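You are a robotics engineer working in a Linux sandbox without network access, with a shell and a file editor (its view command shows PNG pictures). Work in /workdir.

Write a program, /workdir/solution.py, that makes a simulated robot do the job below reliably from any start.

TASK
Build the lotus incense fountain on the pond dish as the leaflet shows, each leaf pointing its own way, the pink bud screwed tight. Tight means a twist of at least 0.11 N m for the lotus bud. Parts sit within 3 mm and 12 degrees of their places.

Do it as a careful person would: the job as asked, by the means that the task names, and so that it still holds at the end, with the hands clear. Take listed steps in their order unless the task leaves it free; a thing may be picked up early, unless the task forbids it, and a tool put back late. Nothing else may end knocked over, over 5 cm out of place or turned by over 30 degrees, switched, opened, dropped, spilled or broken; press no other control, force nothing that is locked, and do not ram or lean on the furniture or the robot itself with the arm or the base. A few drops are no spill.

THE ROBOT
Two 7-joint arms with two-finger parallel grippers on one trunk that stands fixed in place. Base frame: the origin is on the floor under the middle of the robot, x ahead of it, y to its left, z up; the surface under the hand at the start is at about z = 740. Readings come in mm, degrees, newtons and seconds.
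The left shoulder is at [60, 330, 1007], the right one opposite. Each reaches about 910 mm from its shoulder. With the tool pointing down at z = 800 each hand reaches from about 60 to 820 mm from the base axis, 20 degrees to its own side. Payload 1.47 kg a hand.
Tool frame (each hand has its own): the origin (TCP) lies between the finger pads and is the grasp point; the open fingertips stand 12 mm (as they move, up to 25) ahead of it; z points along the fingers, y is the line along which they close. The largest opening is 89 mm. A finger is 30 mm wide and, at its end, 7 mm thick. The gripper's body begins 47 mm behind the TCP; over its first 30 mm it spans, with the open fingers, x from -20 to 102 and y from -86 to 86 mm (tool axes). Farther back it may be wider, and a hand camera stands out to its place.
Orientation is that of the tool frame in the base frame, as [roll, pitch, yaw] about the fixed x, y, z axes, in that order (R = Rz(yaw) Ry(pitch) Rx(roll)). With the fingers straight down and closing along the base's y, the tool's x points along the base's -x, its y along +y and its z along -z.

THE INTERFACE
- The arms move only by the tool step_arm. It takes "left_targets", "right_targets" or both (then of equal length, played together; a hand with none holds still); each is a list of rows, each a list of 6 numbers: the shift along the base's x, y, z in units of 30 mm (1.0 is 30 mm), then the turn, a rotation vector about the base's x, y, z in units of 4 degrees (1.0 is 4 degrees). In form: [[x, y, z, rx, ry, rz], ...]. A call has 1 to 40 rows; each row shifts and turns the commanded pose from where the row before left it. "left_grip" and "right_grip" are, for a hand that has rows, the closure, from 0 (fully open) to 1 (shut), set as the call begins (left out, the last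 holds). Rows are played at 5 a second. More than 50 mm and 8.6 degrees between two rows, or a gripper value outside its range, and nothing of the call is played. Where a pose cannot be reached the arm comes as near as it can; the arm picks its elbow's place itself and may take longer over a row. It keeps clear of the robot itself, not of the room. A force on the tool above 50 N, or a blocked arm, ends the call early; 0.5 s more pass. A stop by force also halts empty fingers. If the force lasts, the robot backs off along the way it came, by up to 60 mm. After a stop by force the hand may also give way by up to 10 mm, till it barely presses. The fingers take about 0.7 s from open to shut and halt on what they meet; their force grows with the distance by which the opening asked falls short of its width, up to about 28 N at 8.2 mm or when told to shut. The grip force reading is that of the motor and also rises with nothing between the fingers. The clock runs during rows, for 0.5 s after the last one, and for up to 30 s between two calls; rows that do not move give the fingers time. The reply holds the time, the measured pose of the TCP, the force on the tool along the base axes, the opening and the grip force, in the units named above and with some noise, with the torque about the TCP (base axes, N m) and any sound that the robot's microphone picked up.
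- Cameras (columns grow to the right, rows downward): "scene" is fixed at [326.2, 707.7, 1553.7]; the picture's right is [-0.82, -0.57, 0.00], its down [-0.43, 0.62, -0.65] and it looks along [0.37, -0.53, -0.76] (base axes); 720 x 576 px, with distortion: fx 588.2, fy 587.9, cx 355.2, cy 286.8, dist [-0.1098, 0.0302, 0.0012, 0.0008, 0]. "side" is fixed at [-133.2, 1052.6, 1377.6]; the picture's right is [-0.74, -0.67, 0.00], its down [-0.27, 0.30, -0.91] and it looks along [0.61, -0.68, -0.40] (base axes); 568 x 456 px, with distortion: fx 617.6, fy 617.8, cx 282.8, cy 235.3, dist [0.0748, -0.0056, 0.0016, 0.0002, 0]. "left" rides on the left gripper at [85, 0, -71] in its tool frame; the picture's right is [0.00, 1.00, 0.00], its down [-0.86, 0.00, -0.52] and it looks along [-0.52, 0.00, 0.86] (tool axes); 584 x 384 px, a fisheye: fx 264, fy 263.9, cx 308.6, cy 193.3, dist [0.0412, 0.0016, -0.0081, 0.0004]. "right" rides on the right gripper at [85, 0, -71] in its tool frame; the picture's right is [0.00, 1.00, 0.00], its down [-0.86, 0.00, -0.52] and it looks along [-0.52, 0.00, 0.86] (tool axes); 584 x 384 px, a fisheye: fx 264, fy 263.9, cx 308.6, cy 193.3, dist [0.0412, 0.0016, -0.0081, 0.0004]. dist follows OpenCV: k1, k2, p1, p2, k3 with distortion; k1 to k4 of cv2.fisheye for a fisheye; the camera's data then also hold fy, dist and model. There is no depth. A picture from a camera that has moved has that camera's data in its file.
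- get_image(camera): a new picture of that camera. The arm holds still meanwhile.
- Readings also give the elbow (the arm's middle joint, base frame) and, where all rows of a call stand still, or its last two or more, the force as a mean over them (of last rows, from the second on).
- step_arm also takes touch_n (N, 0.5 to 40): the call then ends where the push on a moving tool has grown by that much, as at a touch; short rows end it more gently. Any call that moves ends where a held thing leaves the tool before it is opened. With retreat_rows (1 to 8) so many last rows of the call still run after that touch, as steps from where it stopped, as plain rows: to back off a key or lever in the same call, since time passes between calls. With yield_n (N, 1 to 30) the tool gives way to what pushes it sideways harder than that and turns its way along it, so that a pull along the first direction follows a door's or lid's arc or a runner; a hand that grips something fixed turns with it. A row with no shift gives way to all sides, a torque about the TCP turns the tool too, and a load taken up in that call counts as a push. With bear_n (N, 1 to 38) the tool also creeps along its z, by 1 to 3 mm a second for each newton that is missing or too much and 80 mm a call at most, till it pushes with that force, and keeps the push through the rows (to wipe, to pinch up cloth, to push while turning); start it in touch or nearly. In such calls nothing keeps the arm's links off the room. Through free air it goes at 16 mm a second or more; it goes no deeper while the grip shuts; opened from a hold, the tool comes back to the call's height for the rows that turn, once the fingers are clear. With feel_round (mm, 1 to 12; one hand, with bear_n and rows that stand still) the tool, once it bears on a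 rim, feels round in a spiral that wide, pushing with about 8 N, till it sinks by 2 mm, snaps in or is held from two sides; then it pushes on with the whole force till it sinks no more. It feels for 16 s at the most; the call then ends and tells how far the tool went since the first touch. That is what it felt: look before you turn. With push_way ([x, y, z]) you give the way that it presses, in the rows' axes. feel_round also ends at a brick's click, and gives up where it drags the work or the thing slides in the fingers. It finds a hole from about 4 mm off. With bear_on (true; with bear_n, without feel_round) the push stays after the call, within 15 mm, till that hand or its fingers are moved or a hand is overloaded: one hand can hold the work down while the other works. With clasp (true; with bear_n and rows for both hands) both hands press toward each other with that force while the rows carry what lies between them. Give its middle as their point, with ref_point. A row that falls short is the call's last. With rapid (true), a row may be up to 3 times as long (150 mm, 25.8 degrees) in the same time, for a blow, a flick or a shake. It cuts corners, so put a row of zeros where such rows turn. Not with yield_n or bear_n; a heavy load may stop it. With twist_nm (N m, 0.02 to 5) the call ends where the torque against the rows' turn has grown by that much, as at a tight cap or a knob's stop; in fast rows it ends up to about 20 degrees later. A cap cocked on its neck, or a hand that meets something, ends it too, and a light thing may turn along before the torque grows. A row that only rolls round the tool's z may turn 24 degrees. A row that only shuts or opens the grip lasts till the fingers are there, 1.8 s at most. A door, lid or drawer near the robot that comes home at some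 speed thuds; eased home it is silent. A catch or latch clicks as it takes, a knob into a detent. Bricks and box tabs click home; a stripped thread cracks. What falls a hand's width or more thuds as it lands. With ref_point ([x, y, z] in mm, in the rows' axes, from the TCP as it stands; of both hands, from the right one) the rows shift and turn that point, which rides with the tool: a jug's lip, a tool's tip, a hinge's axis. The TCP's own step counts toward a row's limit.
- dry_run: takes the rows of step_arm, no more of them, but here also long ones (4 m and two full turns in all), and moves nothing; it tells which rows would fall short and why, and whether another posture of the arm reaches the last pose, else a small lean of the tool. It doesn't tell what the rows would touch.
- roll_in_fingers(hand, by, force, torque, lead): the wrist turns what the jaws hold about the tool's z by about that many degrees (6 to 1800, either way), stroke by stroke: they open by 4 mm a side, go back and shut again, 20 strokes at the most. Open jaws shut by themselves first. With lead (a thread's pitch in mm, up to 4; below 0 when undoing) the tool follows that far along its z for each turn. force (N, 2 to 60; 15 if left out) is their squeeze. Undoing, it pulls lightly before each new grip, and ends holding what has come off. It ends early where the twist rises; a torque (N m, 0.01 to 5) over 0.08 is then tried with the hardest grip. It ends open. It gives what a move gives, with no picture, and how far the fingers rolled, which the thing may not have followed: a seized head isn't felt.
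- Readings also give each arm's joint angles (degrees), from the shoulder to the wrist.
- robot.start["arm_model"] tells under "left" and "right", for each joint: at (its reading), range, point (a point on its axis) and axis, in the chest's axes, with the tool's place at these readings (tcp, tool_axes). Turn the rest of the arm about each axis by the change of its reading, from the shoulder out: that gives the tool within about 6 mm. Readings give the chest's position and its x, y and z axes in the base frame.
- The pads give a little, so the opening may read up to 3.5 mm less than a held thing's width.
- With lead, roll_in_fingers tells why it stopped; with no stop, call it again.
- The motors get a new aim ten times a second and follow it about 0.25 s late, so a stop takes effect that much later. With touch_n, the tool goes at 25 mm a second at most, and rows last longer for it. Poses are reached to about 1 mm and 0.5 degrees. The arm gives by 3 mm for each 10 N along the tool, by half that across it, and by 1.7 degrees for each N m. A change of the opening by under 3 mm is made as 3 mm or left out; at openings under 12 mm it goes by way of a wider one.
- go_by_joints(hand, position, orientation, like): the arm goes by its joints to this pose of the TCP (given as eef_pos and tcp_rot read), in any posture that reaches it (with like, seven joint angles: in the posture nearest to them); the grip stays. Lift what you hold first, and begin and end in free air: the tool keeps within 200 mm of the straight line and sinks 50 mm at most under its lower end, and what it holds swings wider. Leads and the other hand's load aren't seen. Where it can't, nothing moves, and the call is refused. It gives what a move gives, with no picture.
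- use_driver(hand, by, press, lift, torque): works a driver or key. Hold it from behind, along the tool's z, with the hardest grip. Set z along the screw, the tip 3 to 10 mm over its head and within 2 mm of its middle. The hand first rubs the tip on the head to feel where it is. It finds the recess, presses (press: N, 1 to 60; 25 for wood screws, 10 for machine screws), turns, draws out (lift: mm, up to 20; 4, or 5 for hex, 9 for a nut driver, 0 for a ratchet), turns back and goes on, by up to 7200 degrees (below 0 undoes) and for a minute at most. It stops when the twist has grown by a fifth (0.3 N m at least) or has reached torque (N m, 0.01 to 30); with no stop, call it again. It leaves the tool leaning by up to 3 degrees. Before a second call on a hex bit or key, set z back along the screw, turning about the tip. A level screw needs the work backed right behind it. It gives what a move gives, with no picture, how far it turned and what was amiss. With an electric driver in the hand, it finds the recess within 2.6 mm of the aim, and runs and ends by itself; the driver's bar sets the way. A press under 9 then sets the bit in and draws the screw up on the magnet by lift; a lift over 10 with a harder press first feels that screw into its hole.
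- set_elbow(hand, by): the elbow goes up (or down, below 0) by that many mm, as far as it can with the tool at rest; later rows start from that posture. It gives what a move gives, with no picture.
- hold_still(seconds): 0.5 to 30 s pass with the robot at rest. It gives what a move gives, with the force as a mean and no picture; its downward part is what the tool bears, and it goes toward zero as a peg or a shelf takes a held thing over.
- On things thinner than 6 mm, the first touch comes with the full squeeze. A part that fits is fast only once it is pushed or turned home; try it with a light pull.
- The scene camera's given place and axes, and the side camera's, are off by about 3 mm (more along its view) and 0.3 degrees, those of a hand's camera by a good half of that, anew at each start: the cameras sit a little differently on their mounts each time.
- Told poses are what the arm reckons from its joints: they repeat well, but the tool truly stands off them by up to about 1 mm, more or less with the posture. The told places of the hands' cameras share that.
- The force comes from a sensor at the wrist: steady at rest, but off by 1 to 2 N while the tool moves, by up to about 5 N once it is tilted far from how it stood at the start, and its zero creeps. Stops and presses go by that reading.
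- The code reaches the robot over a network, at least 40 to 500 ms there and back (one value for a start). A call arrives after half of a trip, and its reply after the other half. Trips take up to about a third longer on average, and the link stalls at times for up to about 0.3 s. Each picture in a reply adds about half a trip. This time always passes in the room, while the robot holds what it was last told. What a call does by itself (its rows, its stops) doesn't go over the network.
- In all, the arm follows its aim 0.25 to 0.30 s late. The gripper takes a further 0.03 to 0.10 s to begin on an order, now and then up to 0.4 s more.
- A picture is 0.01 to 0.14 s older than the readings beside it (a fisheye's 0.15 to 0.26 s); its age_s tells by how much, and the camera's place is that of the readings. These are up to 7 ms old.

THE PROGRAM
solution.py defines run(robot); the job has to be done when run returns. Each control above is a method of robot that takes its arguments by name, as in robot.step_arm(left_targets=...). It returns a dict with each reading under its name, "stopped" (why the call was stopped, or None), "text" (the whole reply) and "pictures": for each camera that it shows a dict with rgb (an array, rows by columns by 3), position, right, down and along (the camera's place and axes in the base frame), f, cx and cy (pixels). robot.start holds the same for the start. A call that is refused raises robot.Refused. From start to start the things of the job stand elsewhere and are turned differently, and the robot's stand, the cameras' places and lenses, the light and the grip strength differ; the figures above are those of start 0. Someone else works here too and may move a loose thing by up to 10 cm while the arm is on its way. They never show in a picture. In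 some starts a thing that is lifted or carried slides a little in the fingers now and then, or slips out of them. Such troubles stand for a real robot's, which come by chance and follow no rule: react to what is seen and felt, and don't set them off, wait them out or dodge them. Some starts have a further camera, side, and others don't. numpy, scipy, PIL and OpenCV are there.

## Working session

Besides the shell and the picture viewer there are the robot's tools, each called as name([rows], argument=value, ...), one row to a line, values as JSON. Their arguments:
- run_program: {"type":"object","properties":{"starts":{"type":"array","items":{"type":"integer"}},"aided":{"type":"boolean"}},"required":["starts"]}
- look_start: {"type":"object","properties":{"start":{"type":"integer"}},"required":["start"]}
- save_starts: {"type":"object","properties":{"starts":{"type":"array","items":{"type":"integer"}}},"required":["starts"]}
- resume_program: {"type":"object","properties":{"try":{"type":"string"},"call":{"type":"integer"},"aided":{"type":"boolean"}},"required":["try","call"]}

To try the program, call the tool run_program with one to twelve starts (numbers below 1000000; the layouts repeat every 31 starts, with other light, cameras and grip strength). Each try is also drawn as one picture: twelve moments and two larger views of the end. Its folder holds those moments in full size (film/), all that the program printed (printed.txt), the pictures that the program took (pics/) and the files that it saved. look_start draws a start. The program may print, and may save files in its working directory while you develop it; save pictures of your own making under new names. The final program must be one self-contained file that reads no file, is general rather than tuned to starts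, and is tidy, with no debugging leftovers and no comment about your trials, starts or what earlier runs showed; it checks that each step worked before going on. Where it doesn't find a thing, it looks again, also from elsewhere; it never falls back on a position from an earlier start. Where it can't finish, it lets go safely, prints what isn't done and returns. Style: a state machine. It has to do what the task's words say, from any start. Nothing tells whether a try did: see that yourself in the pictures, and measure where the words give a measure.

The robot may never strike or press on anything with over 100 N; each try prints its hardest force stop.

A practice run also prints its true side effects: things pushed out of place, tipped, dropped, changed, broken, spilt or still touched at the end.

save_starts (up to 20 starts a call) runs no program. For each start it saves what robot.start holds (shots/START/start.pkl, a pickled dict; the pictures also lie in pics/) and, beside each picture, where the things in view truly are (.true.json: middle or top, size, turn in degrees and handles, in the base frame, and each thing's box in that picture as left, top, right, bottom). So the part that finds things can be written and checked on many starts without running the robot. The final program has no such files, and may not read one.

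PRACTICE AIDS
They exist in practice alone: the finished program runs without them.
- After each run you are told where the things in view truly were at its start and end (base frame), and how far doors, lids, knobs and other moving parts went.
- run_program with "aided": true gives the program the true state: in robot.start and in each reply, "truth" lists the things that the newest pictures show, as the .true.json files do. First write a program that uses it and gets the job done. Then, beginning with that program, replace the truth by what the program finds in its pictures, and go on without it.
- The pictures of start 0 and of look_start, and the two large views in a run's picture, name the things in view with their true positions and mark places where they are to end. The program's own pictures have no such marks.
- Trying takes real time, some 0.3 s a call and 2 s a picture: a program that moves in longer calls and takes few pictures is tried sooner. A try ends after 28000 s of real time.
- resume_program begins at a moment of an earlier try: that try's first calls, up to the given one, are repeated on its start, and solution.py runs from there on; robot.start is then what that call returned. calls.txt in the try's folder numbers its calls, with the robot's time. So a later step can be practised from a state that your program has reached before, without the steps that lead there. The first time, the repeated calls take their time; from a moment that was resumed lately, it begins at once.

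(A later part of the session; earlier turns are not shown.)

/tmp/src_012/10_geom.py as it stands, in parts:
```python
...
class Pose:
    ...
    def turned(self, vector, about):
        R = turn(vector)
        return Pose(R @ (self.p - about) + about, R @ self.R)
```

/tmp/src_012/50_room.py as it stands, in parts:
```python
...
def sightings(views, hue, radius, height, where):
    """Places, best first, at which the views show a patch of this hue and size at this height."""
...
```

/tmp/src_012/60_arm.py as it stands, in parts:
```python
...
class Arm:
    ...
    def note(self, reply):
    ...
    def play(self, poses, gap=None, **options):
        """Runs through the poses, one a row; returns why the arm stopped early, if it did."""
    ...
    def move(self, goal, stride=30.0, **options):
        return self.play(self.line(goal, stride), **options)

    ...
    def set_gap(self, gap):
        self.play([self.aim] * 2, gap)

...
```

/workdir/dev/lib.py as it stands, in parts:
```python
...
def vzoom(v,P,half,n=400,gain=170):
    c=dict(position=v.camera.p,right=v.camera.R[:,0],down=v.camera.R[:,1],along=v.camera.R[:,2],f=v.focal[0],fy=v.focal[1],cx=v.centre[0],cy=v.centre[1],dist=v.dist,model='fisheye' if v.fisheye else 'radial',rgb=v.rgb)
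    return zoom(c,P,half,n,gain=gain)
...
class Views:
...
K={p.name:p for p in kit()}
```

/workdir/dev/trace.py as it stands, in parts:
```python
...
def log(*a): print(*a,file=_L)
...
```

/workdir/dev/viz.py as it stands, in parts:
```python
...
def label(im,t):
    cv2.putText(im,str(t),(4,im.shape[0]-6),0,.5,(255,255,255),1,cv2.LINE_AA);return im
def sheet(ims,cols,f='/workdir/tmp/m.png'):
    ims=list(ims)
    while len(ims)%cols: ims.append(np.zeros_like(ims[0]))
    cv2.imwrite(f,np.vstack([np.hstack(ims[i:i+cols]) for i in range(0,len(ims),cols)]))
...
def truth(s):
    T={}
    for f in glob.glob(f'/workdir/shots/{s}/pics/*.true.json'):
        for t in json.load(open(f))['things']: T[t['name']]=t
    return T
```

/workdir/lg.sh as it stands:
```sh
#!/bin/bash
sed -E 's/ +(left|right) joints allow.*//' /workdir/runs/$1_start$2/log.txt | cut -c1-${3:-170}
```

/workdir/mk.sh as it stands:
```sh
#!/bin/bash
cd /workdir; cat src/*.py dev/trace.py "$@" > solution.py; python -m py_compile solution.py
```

```bash
cd /workdir && ./lg.sh 014 11 220
```

```text
   #276 truth left [709.0, 18.0, 962.0] 90.0 1 [942.0, 981.0]
       [('white ', [710.0, -2.0, 888.0], -90.0, 3), ('pond d', [710.0, 20.0, 828.0], -90.0, 0)]
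target [709.65  19.93 902.61] yaw -90.3 tilt 0.0 {<<run_path>.Arm object at 0x7f97e6e767b0>: array([-0.07,  0.05,  0.1 ]), <<run_path>.Arm object at 0x7f97e6ea96d0>: array([-0.49,  1.04, -0.63])}
   #277 t621 step l targets=3 p [709.8, 37.2, 941.6] F [-0.8, 0.0, -0.6] T [-0.05, 0.0, 0.14] gap 28.8 
   #278 t622 step l targets=4 p [709.7, 37.2, 930.5] F [-0.6, 0.3, -0.4] T [-0.03, -0.01, 0.12] gap 28.8 
   #279 t625 step l targets=8 touch_n=2.5 p [709.8, 36.8, 927.1] F [-0.5, 0.1, 0.5] T [-0.04, -0.01, 0.13] gap 28.8 q [ 4 57  0 70 93 86 52] STOP stopped in row 8 (left hand): the force on the tool changed by as much as 
   #280 t626 step l targets=1 p [709.4, 37.1, 934.4] F [-0.8, 0.2, -0.6] T [-0.05, -0.01, 0.14] gap 28.8 
   #281 t627 step l targets=2 p [709.8, 34.8, 931.7] F [-0.6, 0.1, -0.3] T [0.0, -0.01, 0.11] gap 28.8 
   #282 t630 step l targets=9 touch_n=2.5 p [709.8, 34.8, 926.8] F [-0.4, 0.1, 0.5] T [-0.03, -0.01, 0.1] gap 28.8 q [ 4 57  0 70 92 86 52] STOP stopped in row 9 (left hand): the force on the tool changed by as much as w
   #283 t631 step l targets=1 p [709.9, 34.9, 934.7] F [-0.9, 0.5, -0.4] T [-0.01, 0.0, 0.15] gap 28.8 
   #284 t632 step l targets=2 p [709.6, 38.6, 931.2] F [-0.6, 0.0, -0.3] T [0.01, -0.01, 0.09] gap 28.8 
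   #285 t634 step l targets=9 touch_n=2.5 p [710.0, 39.0, 923.6] F [0.5, 1.6, -0.3] T [-0.03, -0.01, 0.17] gap 28.8 
found -1.5 0 [-0. -1.  0.]
   #286 t636 step l targets=14 touch_n=3 p [710.4, 39.1, 918.2] F [0.8, 1.8, 0.1] T [-0.01, 0.0, 0.15] gap 28.8 q [ 4 58  0 70 92 86 51] STOP stopped in row 6 (left hand): the force on the tool changed by as much as was 
clear 6.020788396713783
   #287 truth left [710.0, 20.0, 927.0] 90.0 0 [908.0, 946.0]
       [('white ', [710.0, -2.0, 888.0], -90.0, 3), ('pond d', [710.0, 20.0, 828.0], -90.0, 0)]
   #288 t638 step l targets=2 grip=0.54 p [709.9, 38.5, 918.1] F [-0.47, 0.48, 0.03] T [-0.03, -0.01, 0.12] gap 41.2 
   #289 t640 step l targets=4 p [710.1, 38.6, 968.6] F [-0.6, 0.1, -0.2] T [-0.05, 0.0, 0.11] gap 41.2 
   #290 t642 step l targets=2 grip=0.0 p [710.0, 38.6, 968.5] F [-0.57, 0.09, -0.23] T [-0.05, -0.01, 0.11] gap 88.8 
[(np.float64(2.6257759095261965), 'left', -14, 20), (np.float64(3.508198582954746), 'left', -14, 19), (np.float64(4.061419522404774), 'left', -10, 20), (np.float64(inf), 'left', 0, 8), (np.float64(inf), 'left', 0, 12), (
 [ 28.13  45.98   0.    52.81  -9.07  70.3   40.1 ]
 [ 27.43  44.01   0.    56.47  -6.88  67.15  29.14]
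 [ 26.69  42.77   0.    58.79  -4.32  65.04  17.78]
 [ 25.94  42.16   0.    59.94  -1.52  63.96   6.16]
 [ 25.18  42.14   0.    59.98   1.37  63.93  -5.55]
 [ 24.43  42.72   0.    58.9    4.19  64.95 -17.18]
 [ 23.69  43.92   0.    56.65   6.76  67.   -28.56]
 [ 22.98  45.84   0.    53.07   8.97  70.09 -39.55]
 [ 22.31  48.69   0.    47.78  10.76  74.31 -50.05]]
   #291 t644 step l targets=2 grip=0.54 p [710.0, 38.6, 968.4] F [-0.57, 0.07, -0.22] T [-0.07, 0.0, 0.1] gap 41.2 
   #292 t647 go_b l p [673.4, 37.3, 1060.4] F [-0.1, -0.1, 0.2] T [0.0, 0.0, 0.0] gap 41.2 q [ 29  38   0  50 -10  82  49] 
   #293 t649 go_b l p [710.1, 20.6, 972.4] F [0.0, -0.5, 0.4] T [0.05, 0.01, 0.02] gap 41.2 q [ 29  49   0  47 -10  74  50] 
   #294 t653 step l targets=9 touch_n=5 p [709.7, 20.1, 927.0] F [-0.2, -0.4, 0.6] T [0.04, -0.01, 0.01] gap 41.2 
   #295 t654 step l targets=2 grip=0.81 p [709.2, 19.8, 927.0] F [-0.91, 0.48, 0.88] T [0.04, -0.04, -0.01] gap 28.0 
   #296 t658 step l targets=13 twist_nm=0.12 p [709.8, 21.2, 926.7] F [-0.3, 2.0, 1.8] T [0.04, -0.02, 0.02] gap 28.0 
   #297 t659 hold l seconds=0.5 p [709.8, 21.2, 926.7] F [0.53, 2.06, 2.27] T [0.05, -0.04, 0.0] gap 28.0 
   #298 t661 step l targets=2 grip=0.57 p [709.4, 19.9, 926.0] F [-0.29, 0.2, 0.73] T [0.04, -0.04, 0.02] gap 37.5 
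   #299 t664 step l targets=13 p [709.3, 19.7, 926.0] F [-0.3, -0.1, 0.5] T [0.0, -0.04, 0.01] gap 37.5 
   #300 t666 step l targets=2 grip=0.81 p [709.2, 19.9, 926.1] F [-0.6, 0.16, 0.56] T [0.06, -0.02, 0.01] gap 28.5 
   #301 t669 step l targets=13 twist_nm=0.12 p [709.9, 21.0, 926.0] F [0.7, 2.0, 0.4] T [0.07, -0.06, 0.04] gap 28.5 
   #302 t671 hold l seconds=0.5 p [709.9, 21.0, 926.0] F [0.78, 2.08, 0.25] T [0.06, -0.04, 0.03] gap 28.5 
   #303 t672 step l targets=2 grip=0.57 p [709.4, 19.8, 925.2] F [-0.19, 0.04, 0.06] T [0.04, -0.05, 0.03] gap 38.5 
   #304 t676 step l targets=13 p [709.4, 20.1, 924.8] F [0.2, -0.4, 0.7] T [0.03, 0.04, 0.02] gap 38.5 
   #305 t677 step l targets=2 grip=0.81 p [709.2, 19.9, 925.5] F [-0.58, -0.04, 0.86] T [0.04, -0.03, 0.0] gap 28.0 
   #306 t681 step l targets=13 twist_nm=0.12 p [709.9, 21.2, 925.6] F [-0.2, 2.1, 0.2] T [0.02, -0.07, 0.01] gap 28.0 
   #307 t682 hold l seconds=0.5 p [709.9, 21.2, 925.6] F [0.29, 2.29, 0.18] T [0.01, -0.05, 0.01] gap 28.0 
   #308 t684 step l targets=2 grip=0.57 p [709.3, 20.1, 925.7] F [-0.18, 0.28, 0.07] T [0.01, -0.05, 0.02] gap 37.5 
   #309 t687 step l targets=13 p [709.3, 19.7, 925.4] F [-0.5, -0.3, 0.4] T [0.05, -0.06, 0.01] gap 37.5 
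   #310 t689 step l targets=2 grip=0.81 p [709.1, 19.8, 924.8] F [-0.22, -0.36, 0.43] T [0.01, -0.03, 0.01] gap 28.5 
   #311 t692 step l targets=13 twist_nm=0.12 p [709.9, 21.1, 924.6] F [0.1, 1.8, 0.1] T [0.02, -0.05, 0.0] gap 28.5 
   #312 t693 hold l seconds=0.5 p [709.9, 21.1, 924.6] F [0.74, 2.09, 0.04] T [0.02, -0.03, 0.02] gap 28.5 
   #313 t695 step l targets=2 grip=0.57 p [709.2, 20.3, 924.8] F [-0.14, 0.1, 0.12] T [0.01, -0.03, 0.01] gap 38.5 
   #314 truth left [710.0, 20.0, 926.0] 90.0 0 [907.0, 945.0]
       [('white ', [710.0, -2.0, 888.0], -90.0, 3), ('pond d', [710.0, 20.0, 828.0], -90.0, 0)]
   #315 t699 step l targets=13 p [709.4, 19.9, 924.9] F [-0.5, 0.1, 0.4] T [-0.02, -0.06, -0.01] gap 38.5 
   #316 t700 step l targets=2 grip=0.81 p [709.3, 20.0, 924.7] F [-0.4, -0.15, 0.6] T [0.03, -0.01, 0.0] gap 28.0 
   #317 t704 step l targets=13 twist_nm=0.12 p [710.0, 20.8, 924.3] F [0.1, 2.3, 0.3] T [0.05, -0.05, 0.04] gap 28.0 
   #318 t705 hold l seconds=0.5 p [710.0, 20.8, 924.2] F [0.25, 2.33, 0.28] T [0.05, -0.03, 0.02] gap 28.0 
   #319 t706 step l targets=2 grip=0.57 p [709.4, 19.9, 924.6] F [-0.28, 0.17, 0.0] T [0.02, -0.06, 0.02] gap 37.5 
   #320 t710 step l targets=13 p [709.6, 19.0, 924.1] F [0.1, -0.9, 0.6] T [0.08, 0.04, 0.02] gap 37.5 
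   #321 t711 step l targets=2 grip=0.81 p [709.5, 19.7, 924.6] F [-0.19, -0.19, 0.36] T [0.07, 0.0, 0.03] gap 28.5 
   #322 t715 step l targets=13 twist_nm=0.12 p [709.9, 20.8, 924.4] F [1.0, 1.3, 2.7] T [0.06, -0.01, 0.01] gap 28.5 
   #323 t716 hold l seconds=0.5 p [709.9, 20.8, 924.4] F [1.11, 1.48, 2.75] T [0.04, -0.01, 0.0] gap 28.5 
   #324 t718 step l targets=2 grip=0.57 p [709.5, 19.9, 923.5] F [0.0, 0.19, 0.58] T [0.01, -0.06, 0.02] gap 38.5 
   #325 t721 step l targets=13 p [709.5, 19.1, 924.1] F [-0.3, 0.0, 0.2] T [-0.01, -0.04, -0.01] gap 38.5 
   #326 t722 step l targets=2 grip=0.81 p [709.4, 19.8, 923.6] F [-0.45, 0.16, 0.63] T [0.01, 0.0, 0.0] gap 28.0 
   #327 t727 step l targets=13 twist_nm=0.12 p [710.0, 20.7, 923.6] F [-0.4, 2.8, 1.0] T [0.06, -0.08, 0.05] gap 28.0 
   #328 t728 hold l seconds=0.5 p [710.1, 20.6, 923.6] F [-0.22, 2.7, 0.82] T [0.04, -0.07, 0.04] gap 28.0 
   #329 t729 step l targets=2 grip=0.57 p [709.3, 19.7, 923.6] F [-0.27, 0.27, 0.28] T [0.02, -0.02, 0.01] gap 37.5 
   #330 t733 step l targets=13 p [709.6, 20.4, 923.5] F [0.3, 0.2, 0.2] T [-0.04, 0.05, -0.01] gap 37.5 
   #331 t734 step l targets=2 grip=0.81 p [709.4, 19.9, 923.1] F [0.23, -0.54, 0.47] T [0.0, 0.01, 0.01] gap 28.5 
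   #332 t738 step l targets=13 twist_nm=0.12 p [709.9, 20.8, 923.0] F [0.5, 2.3, 0.1] T [0.02, -0.01, 0.0] gap 28.5 
   #333 t739 hold l seconds=0.5 p [709.9, 20.8, 923.0] F [0.79, 2.24, 0.17] T [0.02, 0.0, 0.0] gap 28.5 
   #334 t740 step l targets=2 grip=0.57 p [709.4, 19.9, 923.0] F [0.12, 0.27, 0.24] T [0.06, -0.02, 0.02] gap 38.5 
   #335 truth left [710.0, 20.0, 925.0] 90.0 0 [906.0, 944.0]
       [('white ', [710.0, -2.0, 888.0], -90.0, 3), ('pond d', [710.0, 20.0, 828.0], -90.0, 0)]
   #336 t744 step l targets=13 p [709.3, 20.0, 923.1] F [0.2, -0.2, 0.6] T [0.01, 0.05, 0.01] gap 38.5 
   #337 t746 step l targets=2 grip=0.81 p [709.4, 19.8, 922.9] F [0.62, -0.54, 0.52] T [-0.02, 0.04, -0.01] gap 28.0 
   #338 t749 step l targets=13 twist_nm=0.12 p [709.9, 20.6, 922.8] F [0.7, 2.0, 1.6] T [0.03, -0.06, 0.03] gap 28.0 
   #339 t751 hold l seconds=0.5 p [709.9, 20.6, 922.8] F [0.8, 2.19, 1.78] T [0.01, -0.03, 0.01] gap 28.0 
   #340 t752 step l targets=2 grip=0.57 p [709.5, 20.1, 922.5] F [-0.03, 0.56, 0.5] T [-0.02, -0.06, 0.03] gap 37.5 
   #341 t756 step l targets=13 p [709.2, 19.6, 921.9] F [0.2, -0.2, 0.4] T [0.01, 0.05, 0.01] gap 37.5 
   #342 t757 step l targets=2 grip=0.81 p [709.2, 19.7, 922.1] F [0.12, -0.12, 0.47] T [0.0, 0.04, 0.01] gap 28.5 
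   #343 t761 step l targets=13 twist_nm=0.12 p [709.8, 20.7, 921.7] F [0.8, 2.3, 0.0] T [0.0, -0.05, 0.02] gap 28.5 
   #344 t762 hold l seconds=0.5 p [709.8, 20.7, 921.7] F [0.85, 2.23, 0.11] T [0.0, -0.04, 0.02] gap 28.5 
   #345 t763 step l targets=2 grip=0.57 p [709.6, 19.9, 921.1] F [-0.01, 0.22, 0.05] T [0.02, -0.02, 0.02] gap 38.5 
   #346 t767 step l targets=13 p [710.1, 20.2, 921.7] F [-0.6, 0.0, 0.2] T [0.0, -0.09, -0.01] gap 38.5 
   #347 t768 step l targets=2 grip=0.81 p [709.6, 19.8, 921.4] F [-0.43, 0.06, 0.54] T [0.02, 0.0, 0.01] gap 27.5 
   #348 t772 step l targets=13 twist_nm=0.12 p [709.9, 20.4, 921.2] F [0.5, 1.8, 0.2] T [0.08, -0.01, 0.0] gap 27.5 
   #349 t773 hold l seconds=0.5 p [709.9, 20.4, 921.2] F [0.67, 1.93, 0.22] T [0.06, -0.03, 0.0] gap 27.5 
   #350 t774 step l targets=2 grip=0.57 p [709.7, 20.0, 921.3] F [-0.03, 0.0, 0.04] T [0.03, -0.05, 0.02] gap 37.5 
   #351 t778 step l targets=13 p [709.6, 19.9, 920.7] F [-0.3, -0.4, -0.1] T [0.05, -0.04, 0.02] gap 37.5 
   #352 t779 step l targets=2 grip=0.81 p [709.5, 19.8, 921.1] F [0.1, -0.41, 0.55] T [0.06, 0.02, 0.02] gap 28.5 
   #353 t783 step l targets=13 twist_nm=0.12 p [709.9, 20.4, 921.0] F [0.9, 2.2, 0.2] T [0.01, -0.04, 0.04] gap 28.5 
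   #354 t784 hold l seconds=0.5 p [709.8, 20.4, 921.0] F [0.93, 2.34, 0.11] T [-0.03, -0.05, 0.04] gap 28.5 
   #355 t786 step l targets=2 grip=0.57 p [709.5, 19.9, 920.9] F [-0.03, 0.44, -0.01] T [-0.02, -0.04, 0.02] gap 38.5 
   #356 truth left [710.0, 20.0, 924.0] 91.0 0 [905.0, 943.0]
       [('white ', [710.0, -2.0, 888.0], -90.0, 3), ('pond d', [710.0, 20.0, 828.0], -90.0, 0)]
   #357 t790 step l targets=13 p [709.2, 19.7, 921.0] F [0.0, -0.5, 0.4] T [0.06, 0.02, 0.01] gap 38.5 
   #358 t792 step l targets=2 grip=0.81 p [709.6, 19.6, 921.0] F [0.63, -0.97, 0.43] T [0.02, -0.04, 0.0] gap 27.5 
   #359 t795 step l targets=13 twist_nm=0.12 p [710.0, 20.4, 920.7] F [0.8, 1.4, 2.4] T [0.01, -0.01, 0.0] gap 27.5 
   #360 t796 hold l seconds=0.5 p [710.0, 20.4, 920.7] F [0.95, 1.64, 2.49] T [0.02, 0.01, -0.02] gap 27.5 
   #361 t798 step l targets=2 grip=0.57 p [710.0, 20.2, 920.0] F [0.2, 0.1, 0.61] T [0.01, 0.0, 0.01] gap 37.5 
   #362 t801 step l targets=13 p [709.9, 20.2, 920.4] F [-0.4, -0.7, 0.5] T [0.08, -0.04, 0.03] gap 37.5 
   #363 t803 step l targets=2 grip=0.81 p [709.5, 19.7, 920.4] F [0.36, -0.97, 0.47] T [0.03, 0.01, 0.02] gap 28.5 
   #364 t806 step l targets=13 twist_nm=0.12 p [709.8, 20.3, 920.2] F [0.5, 1.7, 2.1] T [0.06, 0.0, 0.0] gap 28.5 
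   #365 t807 hold l seconds=0.5 p [709.8, 20.3, 920.2] F [0.99, 1.86, 2.35] T [0.05, 0.0, 0.0] gap 28.5 
   #366 t809 step l targets=2 grip=0.57 p [709.5, 20.1, 920.0] F [0.24, 0.24, 0.56] T [0.01, -0.01, 0.01] gap 38.5 
   #367 t812 step l targets=13 p [709.6, 19.8, 919.4] F [0.2, -0.3, 0.6] T [0.03, 0.05, 0.02] gap 38.5 
   #368 t814 step l targets=2 grip=0.81 p [709.7, 19.6, 919.3] F [0.29, -0.56, 0.72] T [0.06, 0.02, 0.0] gap 27.5 
   #369 t817 step l targets=13 twist_nm=0.12 p [709.9, 20.1, 919.2] F [-0.1, 1.3, 0.4] T [0.07, -0.07, 0.04] gap 27.5 
   #370 t818 hold l seconds=0.5 p [709.9, 20.1, 919.2] F [0.0, 0.43, 0.35] T [0.07, -0.07, 0.0] gap 27.5 
   #371 t820 step l targets=2 grip=0.57 p [709.9, 20.1, 919.1] F [-0.32, -0.28, 0.34] T [0.06, -0.05, 0.03] gap 37.5 
   #372 t823 step l targets=13 p [709.6, 20.3, 919.3] F [0.1, -0.3, 0.2] T [0.02, 0.02, 0.0] gap 37.5 
   #373 t825 step l targets=2 grip=0.81 p [709.7, 19.6, 919.0] F [0.08, -0.69, 0.66] T [0.0, -0.03, 0.02] gap 28.5 
   #374 t828 step l targets=13 twist_nm=0.12 p [709.8, 20.0, 919.0] F [0.0, 0.6, 0.3] T [0.04, -0.03, 0.0] gap 28.5 
   #375 t829 hold l seconds=0.5 p [709.8, 20.0, 919.0] F [-0.11, 0.2, 0.22] T [0.03, -0.06, 0.01] gap 28.5 
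   #376 t831 step l targets=2 grip=0.57 p [709.8, 20.0, 919.0] F [-0.28, -0.24, 0.2] T [0.03, -0.04, 0.02] gap 38.5 
   #377 truth left [710.0, 20.0, 923.0] 91.0 0 [904.0, 942.0]
       [('white ', [709.0, -3.0, 888.0], -90.0, 3), ('pond d', [710.0, 20.0, 828.0], -90.0, 0)]
   #378 t835 step l targets=13 p [709.7, 19.5, 919.4] F [-0.2, -0.5, 0.2] T [0.06, -0.03, 0.01] gap 38.5 
   #379 t836 step l targets=2 grip=0.81 p [709.4, 19.5, 919.0] F [-0.58, 0.14, 0.51] T [0.02, 0.01, -0.01] gap 27.5 
   #380 t840 step l targets=13 twist_nm=0.12 p [709.7, 20.2, 918.8] F [-0.1, 2.0, 2.0] T [0.03, -0.04, 0.0] gap 27.5 
   #381 t841 hold l seconds=0.5 p [709.7, 20.2, 918.8] F [0.55, 0.44, 2.33] T [0.04, -0.01, 0.01] gap 27.5 
   #382 t842 step l targets=2 grip=0.57 p [709.4, 19.9, 918.5] F [0.03, -0.4, 0.57] T [0.06, -0.02, 0.02] gap 37.5 
   #383 t846 step l targets=13 p [709.9, 20.0, 917.3] F [0.3, -0.4, 0.3] T [0.04, 0.05, 0.02] gap 37.5 
   #384 t847 step l targets=2 grip=0.81 p [710.0, 19.8, 917.8] F [0.31, -0.67, 0.44] T [0.01, 0.01, 0.01] gap 28.5 
   #385 t851 step l targets=13 twist_nm=0.12 p [709.9, 19.8, 917.7] F [3.5, -2.0, -0.1] T [0.08, 0.01, 0.03] gap 28.5 
   #386 t852 hold l seconds=0.5 p [709.9, 19.8, 917.7] F [3.34, -1.99, -0.12] T [0.04, 0.01, 0.04] gap 28.5 
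   #387 t854 step l targets=2 grip=0.57 p [709.9, 19.7, 917.7] F [-0.11, -0.32, -0.02] T [0.03, -0.03, 0.02] gap 38.5 
   #388 t858 step l targets=13 p [709.6, 19.8, 917.8] F [-0.1, -0.4, 0.5] T [0.04, 0.02, 0.01] gap 38.5 
   #389 t859 step l targets=2 grip=0.81 p [709.6, 19.7, 917.7] F [0.56, -0.76, 0.52] T [-0.01, -0.01, -0.01] gap 27.5 
   #390 t863 step l targets=13 twist_nm=0.12 p [709.8, 20.1, 917.5] F [-1.0, 0.6, 2.1] T [0.0, 0.03, -0.01] gap 27.5 
   #391 t865 hold l seconds=0.5 p [709.8, 20.1, 917.5] F [-0.95, -0.18, 2.57] T [0.01, -0.03, 0.0] gap 27.5 
   #392 t866 step l targets=2 grip=0.57 p [709.8, 20.1, 917.0] F [-0.46, -0.07, 0.74] T [-0.02, -0.05, 0.01] gap 37.5 
   #393 t870 step l targets=13 p [709.7, 19.6, 917.6] F [-0.4, -0.9, 0.5] T [0.07, -0.05, 0.02] gap 37.5 
   #394 t871 step l targets=2 grip=0.81 p [709.6, 19.9, 917.3] F [-0.28, 0.14, 0.43] T [0.0, 0.01, 0.01] gap 28.5 
   #395 t874 step l targets=13 twist_nm=0.12 p [709.9, 20.2, 917.0] F [-0.2, 0.3, 0.0] T [0.05, -0.03, 0.04] gap 28.5 
   #396 t876 hold l seconds=0.5 p [709.9, 20.2, 917.0] F [-0.33, 0.12, -0.08] T [0.03, -0.05, 0.0] gap 28.5 
   #397 t877 step l targets=2 grip=0.57 p [709.9, 20.2, 917.0] F [-0.32, -0.32, -0.09] T [0.03, -0.04, 0.02] gap 38.5 
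   #398 truth left [710.0, 20.0, 922.0] 92.0 0 [903.0, 941.0]
       [('white ', [709.0, -3.0, 888.0], -90.0, 2), ('pond d', [710.0, 20.0, 828.0], -90.0, 0)]
   #399 t881 step l targets=13 p [709.8, 20.0, 916.5] F [-0.1, 0.2, 0.4] T [-0.04, 0.01, 0.0] gap 38.0 
   #400 t882 step l targets=2 grip=0.81 p [709.4, 19.7, 916.9] F [-0.48, 0.31, 0.73] T [0.01, 0.01, 0.02] gap 27.5 
   #401 t886 step l targets=13 twist_nm=0.12 p [709.7, 20.2, 916.9] F [-0.4, 0.6, 1.7] T [0.0, -0.03, 0.02] gap 27.5 
   #402 t887 hold l seconds=0.5 p [709.7, 20.2, 916.9] F [-0.14, 0.08, 2.3] T [-0.02, -0.03, 0.0] gap 27.5 
   #403 t889 step l targets=2 grip=0.57 p [709.6, 20.3, 915.9] F [-0.29, -0.08, 0.45] T [-0.04, -0.05, 0.02] gap 37.5 
   #404 t892 step l targets=13 p [709.6, 19.9, 916.3] F [0.0, -0.4, 0.2] T [0.05, 0.01, 0.02] gap 37.5 
   #405 t894 step l targets=2 grip=0.81 p [710.0, 19.8, 916.3] F [0.25, -0.92, 0.54] T [0.03, -0.01, 0.02] gap 28.5 
   #406 t897 step l targets=13 twist_nm=0.12 p [709.9, 19.7, 916.2] F [2.8, -1.7, 1.2] T [0.03, 0.06, 0.03] gap 28.5 
   #407 t898 hold l seconds=0.5 p [709.8, 19.7, 916.2] F [3.21, -2.07, 0.94] T [0.08, 0.08, 0.01] gap 28.5 
   #408 t900 step l targets=2 grip=0.57 p [709.7, 19.6, 915.1] F [0.33, -0.55, -0.02] T [0.01, -0.02, 0.01] gap 38.0 
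   #409 t903 step l targets=13 p [709.7, 20.1, 916.0] F [-0.2, -0.1, 0.2] T [0.0, -0.03, 0.0] gap 38.0 
   #410 t905 step l targets=2 grip=0.81 p [709.8, 19.7, 916.1] F [0.59, -0.97, 0.17] T [0.0, -0.02, 0.01] gap 27.5 
   #411 t909 step l targets=13 twist_nm=0.12 p [709.9, 19.8, 915.9] F [-1.2, -1.1, 2.5] T [0.06, -0.09, 0.05] gap 27.5 
   #412 t910 hold l seconds=0.5 p [709.9, 19.8, 915.9] F [-1.14, -1.14, 2.48] T [0.06, -0.09, 0.04] gap 27.5 
   #413 t911 step l targets=2 grip=0.57 p [709.8, 19.8, 914.9] F [-0.54, -0.39, 0.28] T [0.04, -0.05, 0.03] gap 38.5 
   #414 t915 step l targets=13 p [709.9, 19.9, 915.4] F [-0.4, -0.1, 0.5] T [0.0, -0.01, 0.0] gap 38.5 
   #415 t916 step l targets=2 grip=0.81 p [709.5, 19.6, 915.3] F [-0.08, -0.51, 0.57] T [0.03, 0.0, 0.02] gap 28.5 
   #416 t920 step l targets=13 twist_nm=0.12 p [709.7, 20.0, 915.1] F [-1.8, -0.5, -0.2] T [-0.01, 0.0, 0.02] gap 28.5 
   #417 t921 hold l seconds=0.5 p [709.7, 20.0, 915.1] F [-1.65, -0.51, -0.09] T [-0.01, -0.02, -0.01] gap 28.5 
   #418 t922 step l targets=2 grip=0.57 p [709.8, 20.0, 915.2] F [-0.46, -0.19, -0.13] T [-0.01, -0.02, 0.02] gap 38.0 
   #419 truth left [710.0, 20.0, 921.0] 92.0 0 [902.0, 940.0]
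       [('white ', [709.0, -2.0, 888.0], -91.0, 0), ('pond d', [710.0, 20.0, 828.0], -90.0, 0)]
   #420 t926 step l targets=13 p [709.6, 20.3, 915.0] F [-0.3, -0.5, 0.7] T [0.04, -0.02, 0.02] gap 38.0 
   #421 t928 step l targets=2 grip=0.81 p [709.8, 19.7, 915.1] F [0.27, -0.88, 0.4] T [-0.01, -0.03, -0.01] gap 27.5 
   #422 t931 step l targets=13 twist_nm=0.12 p [709.9, 19.7, 915.0] F [-0.2, -0.5, 0.5] T [0.01, -0.03, -0.04] gap 27.5 q [23 43  4 66 -8 56 21] STOP stopped in row 5 (left hand): the torque grew by the amount asked; the
   #423 t932 hold l seconds=0.5 p [709.9, 19.7, 915.0] F [-0.17, -0.48, 0.35] T [0.05, -0.05, -0.02] gap 27.5 
   #424 t933 step l targets=2 grip=0.57 p [709.9, 19.7, 915.0] F [-0.32, -0.31, 0.25] T [0.02, -0.05, 0.01] gap 38.5 
   #425 truth left [710.0, 20.0, 921.0] 64.0 0 [902.0, 940.0]
       [('white ', [709.0, -2.0, 888.0], -91.0, 0), ('pond d', [710.0, 20.0, 828.0], -90.0, 0)]
time: 933.4
left_eef_pos: [709.9, 19.7, 915.0]
left_tcp_rot: [179.8, -14.0, -9.3]
left_force: [-0.4, -0.3, 0.2]
left_mean force: [-0.32, -0.31, 0.25]
left_ft_torque: [0.02, -0.05, 0.01]
left_finger_gap: 38.5
left_grip_force: 0.0
left_joint angles: [23.8, 43.8, 4.4, 66.4, -8.4, 56.7, 21.2]
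left_elbow: [279.1, 229.2, 1182.0]
right_eef_pos: [390.3, -320.1, 1050.1]
right_tcp_rot: [-180.0, 0.0, -135.1]
right_force: [0.1, 1.1, 0.8]
right_mean force: [0.17, 1.07, 0.87]
right_ft_torque: [-0.17, 0.02, -0.04]
right_finger_gap: 88.8
right_grip_force: 0.1
right_joint angles: [-1.8, -29.1, 2.8, 130.5, 1.4, 78.6, 135.4]
right_elbow: [-36.9, -324.1, 1288.0]
left joints allow a turn about the tool's z of: [210.0, -170.0]
chest position: [-0.0, -0.0, 1006.9]
chest axes: [[1.0, 0.0, 0.0], [0.0, 1.0, 0.0], [0.0, 0.0, 1.0]]
```

```bash
cd /workdir && cat > dev/x1.py <<'E'
RESUME=('/workdir/runs/012_start11',275)
def tr(A):
    r=A.robot._r.get_image(camera=A.arm.side)
    return [(t['name'][:6],t.get('centre'),t.get('yaw')) for t in r['truth'] if any(w in t['name'] for w in('dish','white','bud'))]
def EXPERIMENT(A):
    a=A.arm;R=A.robot._r;a.robot=R
    a.note(R.hold_still(seconds=.5));a.aim=a.pose;c=a.pose.p.copy()
    def T(n=3):
        v=[]
        for _ in range(n): a.note(R.hold_still(seconds=.5));v.append(a.torque[2])
        return np.array(v)
    log(0,T(6),tr(A))
    for k in range(1,7):
        a.move(a.aim.turned(-15*Z,c));log(15*k,T(),a.force,a.pose.p)
    a.set_gap(38);log('open',T(6),tr(A));a.move(a.aim.turned(90*Z,c));log('back',T(6),a.pose.p);a.set_gap(17);log('shut',T(6))
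    for k in range(1,46):
        a.move(a.aim.turned(-2*Z,c));x={k:v for k,v in a.reply.items() if k not in _KEYS and 'allow' not in k and 'mean' not in k};t=T();log(2*k,'%.1f'%a.pose.yaw,t,a.force,a.pose.p,x,tr(A) if k%5==0 else '')
        if t.mean()>.6: break
    a.set_gap(38);log('open',T(6),tr(A))
E
./mk.sh dev/x1.py
```

```text
(no output)
```

resume_program(try="014_start11", call=415, aided=true)

```text
start 11: the program ran to its end; ended at 1224 s after 251 calls; force stops 0; side effects: none; picture: runs/015_start11/film.png
truly, at the start (base frame, mm): pond frog middle [566.0, -173.0, 762.0], turned 12.0 degrees; red bead middle [699.0, -219.0, 748.0], turned -11.0 degrees; green lotus leaf middle [623.0, 255.0, 753.0], turned 127.0 degrees; black bead middle [487.0, 78.0, 748.0], turned -65.0 degrees; yellow lotus leaf middle [606.0, -356.0, 753.0], turned 49.0 degrees; blue bead middle [688.0, -153.0, 748.0], turned -30.0 degrees; white lotus leaf middle [757.0, 266.0, 753.0], turned 102.0 degrees; lotus bud middle [480.0, 264.0, 754.0], turned 9.0 degrees; mould collar middle [760.0, 540.0, 754.0], turned -90.0 degrees; pond dish middle [710.0, 20.0, 828.0], turned -90.0 degrees; blue hoop middle [645.0, 645.0, 746.0], turned -90.0 degrees
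truly, at the end (base frame, mm): pond frog middle [660.0, -10.0, 778.0], turned -93.0 degrees; green lotus leaf middle [712.0, 50.0, 800.0], turned 85.0 degrees; black bead middle [709.0, 17.0, 822.0], turned -144.0 degrees; yellow lotus leaf middle [736.0, 14.0, 844.0], turned -7.0 degrees; blue bead middle [709.0, 16.0, 866.0], turned -21.0 degrees; white lotus leaf middle [705.0, -5.0, 888.0], turned -97.0 degrees; lotus bud middle [709.0, 17.0, 921.0], turned 17.0 degrees; pond dish middle [709.0, 17.0, 828.0], turned -93.0 degrees; leaflet middle [984.0, 20.0, 873.0], turned -90.0 degrees
```

```bash
cd /workdir && tail -3 runs/014_start11/calls.txt; ./lg.sh 015 11 250
```

```text
423 931.9 s hold_still
424 933.4 s step_arm
425 933.6 s get_image
0 [0.02 0.02 0.02 0.01 0.02 0.02] [('white ', [709.0, -2.0, 889.0], -91.0), ('lotus ', [710.0, 20.0, 921.0], -178.0), ('pond d', [710.0, 20.0, 828.0], -90.0)]
15 [0.   0.01 0.01] [ 0.1 -1.   0.3] [709.5  19.7 915.3]
30 [0. 0. 0.] [-0.3 -0.6  0.4] [709.5  19.8 915.2]
45 [0.   0.   0.01] [ 0.  -0.7  0.1] [709.6  19.8 915.2]
60 [0.   0.   0.01] [-0.9 -0.9  0.2] [709.6  19.9 915.2]
75 [0. 0. 0.] [-0.4 -0.6  0. ] [709.7  20.  915.2]
90 [0.   0.   0.01] [-0.5 -0.4  0.2] [709.7  20.  915.1]
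open [0.02 0.02 0.01 0.01 0.01 0.02] [('white ', [709.0, -2.0, 888.0], -91.0), ('lotus ', [710.0, 20.0, 921.0], 92.0), ('pond d', [710.0, 20.0, 828.0], -90.0)]
back [0.01 0.01 0.01 0.01 0.01 0.01] [709.   19.6 915.1]
shut [0.01 0.01 0.02 0.02 0.02 0.02]
2 16.7 [0.02 0.02 0.02] [ 0.3 -0.8  0.3] [709.   19.6 915.1] {} 
4 14.8 [0.02 0.02 0.02] [ 0.2 -0.6  0.2] [709.   19.6 915.1] {} 
6 12.9 [0.04 0.04 0.04] [ 0.3 -0.5  0.3] [709.   19.6 915.1] {} 
8 10.9 [0.04 0.04 0.04] [ 0.2 -0.9  0.1] [709.   19.6 915.1] {} 
10 8.7 [0.05 0.04 0.04] [ 0.3 -0.7  0.2] [709.   19.7 915.1] {} [('white ', [709.0, -2.0, 888.0], -91.0), ('lotus ', [710.0, 20.0, 921.0], 82.0), ('pond d', [710.0, 20.0, 828.0], -90.0)]
12 6.8 [0.06 0.06 0.05] [-2.8  1.   0.9] [709.1  19.7 915.1] {} 
14 5.1 [0.04 0.04 0.02] [-0.1 -0.4  0.1] [709.1  19.7 915.1] {} 
16 2.9 [0.05 0.04 0.03] [-0.2 -0.9  0.3] [709.1  19.7 915.1] {} 
18 1.0 [0.04 0.04 0.04] [ 0.2 -0.9  0.3] [709.1  19.8 915.1] {} 
20 -1.0 [0.05 0.04 0.04] [-3.   0.9  0.7] [709.2  19.8 915.1] {} [('white ', [709.0, -2.0, 888.0], -91.0), ('lotus ', [710.0, 20.0, 921.0], 73.0), ('pond d', [710.0, 20.0, 828.0], -90.0)]
22 -3.2 [0.05 0.05 0.05] [ 0.1 -0.8  0.4] [709.2  19.8 915.1] {} 
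24 -5.0 [0.05 0.04 0.05] [ 0.  -0.6  0.3] [709.2  19.8 915.1] {} 
26 -7.2 [0.05 0.05 0.04] [ 0.  -0.7  0.3] [709.2  19.9 915.1] {} 
28 -9.0 [0.05 0.04 0.04] [ 0.1 -0.5  0.5] [709.2  19.9 915.1] {} 
30 -11.1 [0.05 0.04 0.05] [-0.1 -0.5  0.2] [709.2  19.9 915.1] {} [('white ', [709.0, -2.0, 888.0], -92.0), ('lotus ', [710.0, 20.0, 921.0], 62.0), ('pond d', [710.0, 20.0, 828.0], -90.0)]
32 -13.0 [0.07 0.04 0.05] [-0.2 -0.4  0.2] [709.2  19.9 915.1] {} 
34 -14.9 [0.06 0.06 0.05] [ 0.1 -0.7  0.6] [709.2  20.  915.1] {} 
36 -17.0 [0.07 0.05 0.04] [ 0.1 -0.4  0.3] [709.2  20.  915.1] {} 
38 -19.1 [0.07 0.06 0.05] [-0.2 -0.6  0.4] [709.2  20.  915.1] {} 
40 -21.0 [0.07 0.06 0.06] [ 0.  -0.8  0.4] [709.2  20.1 915.1] {} [('white ', [709.0, -2.0, 888.0], -92.0), ('lotus ', [710.0, 20.0, 921.0], 53.0), ('pond d', [710.0, 20.0, 828.0], -90.0)]
42 -22.9 [0.09 0.07 0.07] [-0.1 -0.8  0.4] [709.3  20.1 915.1] {} 
44 -25.0 [0.08 0.06 0.05] [-0.2 -0.4  0. ] [709.3  20.1 915.1] {} 
46 -27.0 [0.11 0.06 0.07] [ 0.  -0.7  0.3] [709.3  20.1 915.1] {} 
48 -29.2 [0.12 0.08 0.07] [ 0.  -0.9  0.6] [709.2  20.3 914.8] {} 
50 -30.9 [0.12 0.08 0.07] [-0.2 -0.6  0.2] [709.2  20.3 914.8] {} [('white ', [708.0, -2.0, 888.0], -93.0), ('lotus ', [710.0, 20.0, 921.0], 43.0), ('pond d', [710.0, 20.0, 828.0], -90.0)]
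52 -32.9 [0.11 0.07 0.07] [-0.3 -0.4  0.4] [709.3  20.3 914.8] {} 
54 -34.9 [0.16 0.1  0.08] [ 0.  -0.6  0.5] [709.3  20.3 914.8] {} 
56 -36.9 [0.15 0.09 0.08] [-0.3 -0.7  0.2] [709.3  20.4 914.8] {} 
58 -38.9 [0.23 0.13 0.1 ] [ 0.2 -0.7  0.3] [709.3  20.4 914.8] {} 
60 -40.8 [0.17 0.11 0.08] [ 0.  -0.7  0.3] [709.4  20.4 914.8] {} [('white ', [708.0, -2.0, 888.0], -93.0), ('lotus ', [710.0, 20.0, 921.0], 33.0), ('pond d', [710.0, 20.0, 828.0], -90.0)]
62 -42.9 [0.2  0.12 0.09] [-0.3 -0.7  0.5] [709.4  20.4 914.8] {} 
64 -44.8 [0.18 0.19 0.13] [-0.1 -0.5  0.2] [709.4  20.5 914.8] {} 
66 -46.8 [0.23 0.21 0.16] [ 0.5 -0.4  0.2] [709.4  20.4 914.8] {} 
68 -49.0 [0.22 0.1  0.12] [-0.2 -0.7  0.3] [709.5  20.4 914.8] {} 
70 -50.9 [0.12 0.13 0.11] [1.2 2.  0.1] [709.4  20.4 914.8] {} [('white ', [708.0, -2.0, 888.0], -94.0), ('lotus ', [710.0, 20.0, 921.0], 25.0), ('pond d', [710.0, 20.0, 828.0], -91.0)]
72 -53.0 [0.25 0.18 0.12] [1.6 2.1 0.3] [709.4  20.3 914.8] {} 
74 -54.8 [0.23 0.2  0.11] [1.2 2.4 0.2] [709.5  20.2 914.8] {} 
76 -57.1 [0.26 0.16 0.13] [1.5 2.1 0.3] [709.7  19.8 914.8] {} 
78 -58.9 [0.24 0.15 0.12] [2.1 2.1 0.2] [709.9  19.5 915. ] {} 
80 -60.8 [0.19 0.16 0.12] [1.8 2.2 0.2] [710.   19.2 915. ] {} [('white ', [708.0, -3.0, 888.0], -95.0), ('lotus ', [710.0, 19.0, 921.0], 21.0), ('pond d', [710.0, 19.0, 828.0], -91.0)]
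82 -63.1 [0.15 0.13 0.1 ] [ 2.1 -2.2  0. ] [709.1  16.9 914.9] {} 
84 -65.0 [0.2  0.16 0.09] [ 0.2 -3.2  0.2] [708.9  17.3 914.9] {} 
86 -67.0 [0.21 0.14 0.13] [ 0.4 -2.9  0.4] [708.6  17.7 914.7] {} 
88 -68.9 [0.19 0.12 0.1 ] [-1.  -2.6  0.6] [708.6  17.8 914.8] {} 
90 -70.8 [0.24 0.14 0.11] [-2.  -2.6  1. ] [708.7  17.9 914.8] {} [('white ', [705.0, -5.0, 888.0], -97.0), ('lotus ', [709.0, 17.0, 921.0], 17.0), ('pond d', [709.0, 17.0, 828.0], -93.0)]
open [0.01 0.   0.01 0.01 0.01 0.01] [('white ', [705.0, -5.0, 888.0], -97.0), ('lotus ', [709.0, 17.0, 921.0], 17.0), ('pond d', [709.0, 17.0, 828.0], -93.0)]
```

```bash
cd /workdir && cat > dev/x1.py <<'E'
RESUME=('/workdir/runs/012_start11',275)
def tr(A):
    r=A.robot._r.get_image(camera=A.arm.side)
    return [(t['name'][:6],t.get('yaw')) for t in r['truth'] if any(w in t['name'] for w in('dish','white','bud'))]
def EXPERIMENT(A):
    a=A.arm;R=A.robot._r;a.robot=R
    a.note(R.hold_still(seconds=.5));a.aim=a.pose;c=a.pose.p.copy()
    a.move(a.aim.turned(-90*Z,c))
    a.set_gap(38);a.move(a.aim.turned(90*Z,c));a.set_gap(17);y0=a.pose.yaw;log(a.torque)
    for tw in (.03,.05,.08,.11,.14,.17,.2,.23,.26,.3):
        st=a.play([a.aim.turned(-Z*k,c) for k in range(1,21)],twist_nm=tw)
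        t=a.torque[2];a.set_gap(38)
        log(tw,bool(st),'%.1f'%(y0-a.pose.yaw),t,tr(A));a.set_gap(17)
        if y0-a.pose.yaw>85: break
E
./mk.sh dev/x1.py
```

```text
(no output)
```

resume_program(try="014_start11", call=415, aided=true)

```text
start 11: the program ran to its end; ended at 994 s after 45 calls; force stops 0; side effects: lotus bud is still touched; picture: runs/016_start11/film.png
truly, at the start (base frame, mm): pond frog middle [566.0, -173.0, 762.0], turned 12.0 degrees; red bead middle [699.0, -219.0, 748.0], turned -11.0 degrees; green lotus leaf middle [623.0, 255.0, 753.0], turned 127.0 degrees; black bead middle [487.0, 78.0, 748.0], turned -65.0 degrees; yellow lotus leaf middle [606.0, -356.0, 753.0], turned 49.0 degrees; blue bead middle [688.0, -153.0, 748.0], turned -30.0 degrees; white lotus leaf middle [757.0, 266.0, 753.0], turned 102.0 degrees; lotus bud middle [480.0, 264.0, 754.0], turned 9.0 degrees; mould collar middle [760.0, 540.0, 754.0], turned -90.0 degrees; pond dish middle [710.0, 20.0, 828.0], turned -90.0 degrees; blue hoop middle [645.0, 645.0, 746.0], turned -90.0 degrees
truly, at the end (base frame, mm): pond frog middle [662.0, -10.0, 778.0], turned -91.0 degrees; red bead middle [710.0, 20.0, 778.0], turned -52.0 degrees; green lotus leaf middle [710.0, 52.0, 800.0], turned 88.0 degrees; black bead middle [710.0, 19.0, 822.0], turned -139.0 degrees; yellow lotus leaf middle [737.0, 19.0, 844.0], turned -2.0 degrees; blue bead middle [710.0, 19.0, 866.0], turned -15.0 degrees; white lotus leaf middle [708.0, -2.0, 888.0], turned -92.0 degrees; lotus bud middle [710.0, 20.0, 921.0], turned 33.0 degrees; pond dish middle [710.0, 20.0, 828.0], turned -90.0 degrees; leaflet middle [984.0, 20.0, 873.0],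 turned -90.0 degrees
```

```bash
cd /workdir && ./lg.sh 016 11 250
```

```text
[ 0.03 -0.01  0.02]
0.03 True 0.2 -0.01 [('white ', -91.0), ('lotus ', 92.0), ('pond d', -90.0)]
0.05 True 2.4 -0.01 [('white ', -91.0), ('lotus ', 90.0), ('pond d', -90.0)]
0.08 False 22.3 0.07 [('white ', -91.0), ('lotus ', 70.0), ('pond d', -90.0)]
0.11 True 26.5 -0.02 [('white ', -91.0), ('lotus ', 66.0), ('pond d', -90.0)]
0.14 True 40.1 0.0 [('white ', -91.0), ('lotus ', 52.0), ('pond d', -90.0)]
0.17 True 44.4 0.01 [('white ', -92.0), ('lotus ', 48.0), ('pond d', -90.0)]
0.2 True 51.2 -0.12 [('white ', -92.0), ('lotus ', 41.0), ('pond d', -90.0)]
0.23 True 52.6 -0.06 [('white ', -92.0), ('lotus ', 40.0), ('pond d', -90.0)]
0.26 True 58.4 0.01 [('white ', -92.0), ('lotus ', 34.0), ('pond d', -90.0)]
0.3 True 60.0 -0.03 [('white ', -92.0), ('lotus ', 33.0), ('pond d', -90.0)]
```

```bash
cd /workdir && cat > /tmp/a.py <<'E'
import sys;sys.path.insert(0,'/workdir/dev')
from lib import *
V=Views('012',8)
P=np.array([854,-147,748.])
vs=[V[i] for i in range(68,72)]
ims=[label(vzoom(v,P,90,300)[0],str(i)) for i,v in enumerate(vs)]
ims+=[label(vzoom(v,np.array([600,600,750.]),200,300)[0],str(i)) for i,v in enumerate(vs)]
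ims+=[label(vzoom(V[72],np.array([535,628,750.]),90,300)[0],'72')]
sheet(ims,4)
p=K['blue bead']
print(sightings(vs,p.hue,p.radius,9,True))
for v in vs: print([(a[:2],round(b,2)) for a,b in sightings([v],p.hue,p.radius,9,True)])
allp={}
for s in range(31):
    for t in truth(s) if isinstance(truth(s),list) else truth(s).values(): allp.setdefault(t['name'],[]).append(t.get('centre'))
for k,v in allp.items(): v=np.array(v);print(k,len(v),v.min(0),v.max(0))
E
python /tmp/a.py
```

```text
[(array([ 987.5, -127.5,  749. ]), np.float64(0.3754092572839097)), (array([545. , 632.5, 749. ]), np.float64(0.3715059856941344)), (array([597.5, 697.5, 749. ]), np.float64(0.2513386823575733)), (array([500., 670., 749.]), np.float64(0.2488745560372364))]
[(array([545. , 632.5]), np.float64(0.6)), (array([597.5, 697.5]), np.float64(0.42)), (array([497.5, 670. ]), np.float64(0.37)), (array([585., 660.]), np.float64(0.16))]
[(array([ 855. , -147.5]), np.float64(0.59))]
[(array([925., -40.]), np.float64(0.53)), (array([ 987.5, -127.5]), np.float64(0.53)), (array([530. , 377.5]), np.float64(0.17))]
[(array([597.5, 715. ]), np.float64(0.15)), (array([482.5, 695. ]), np.float64(0.15))]
pond frog 31 [ 387. -368.  762.] [763.  68. 762.]
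red bead 31 [ 394. -350.  748.] [762.  76. 748.]
green lotus leaf 31 [363.  13. 753.] [769. 367. 754.]
black bead 31 [ 443. -120.  748.] [828. 452. 748.]
yellow lotus leaf 31 [ 379. -424.  753.] [797.  41. 753.]
blue bead 31 [ 365. -376.  748.] [854. 226. 748.]
white lotus leaf 31 [364. -46. 753.] [793. 481. 753.]
lotus bud 31 [324.  13. 754.] [895. 514. 754.]
pond dish 25 [ 610. -130.  828.] [710. 120. 828.]
mould collar 5 [660. 440. 754.] [760. 590. 754.]
blue hoop 4 [545. 595. 746.] [645. 695. 746.]
mould foot 1 [640. 790. 756.] [640. 790. 756.]
leaflet 1 [925. -72. 873.] [925. -72. 873.]
```

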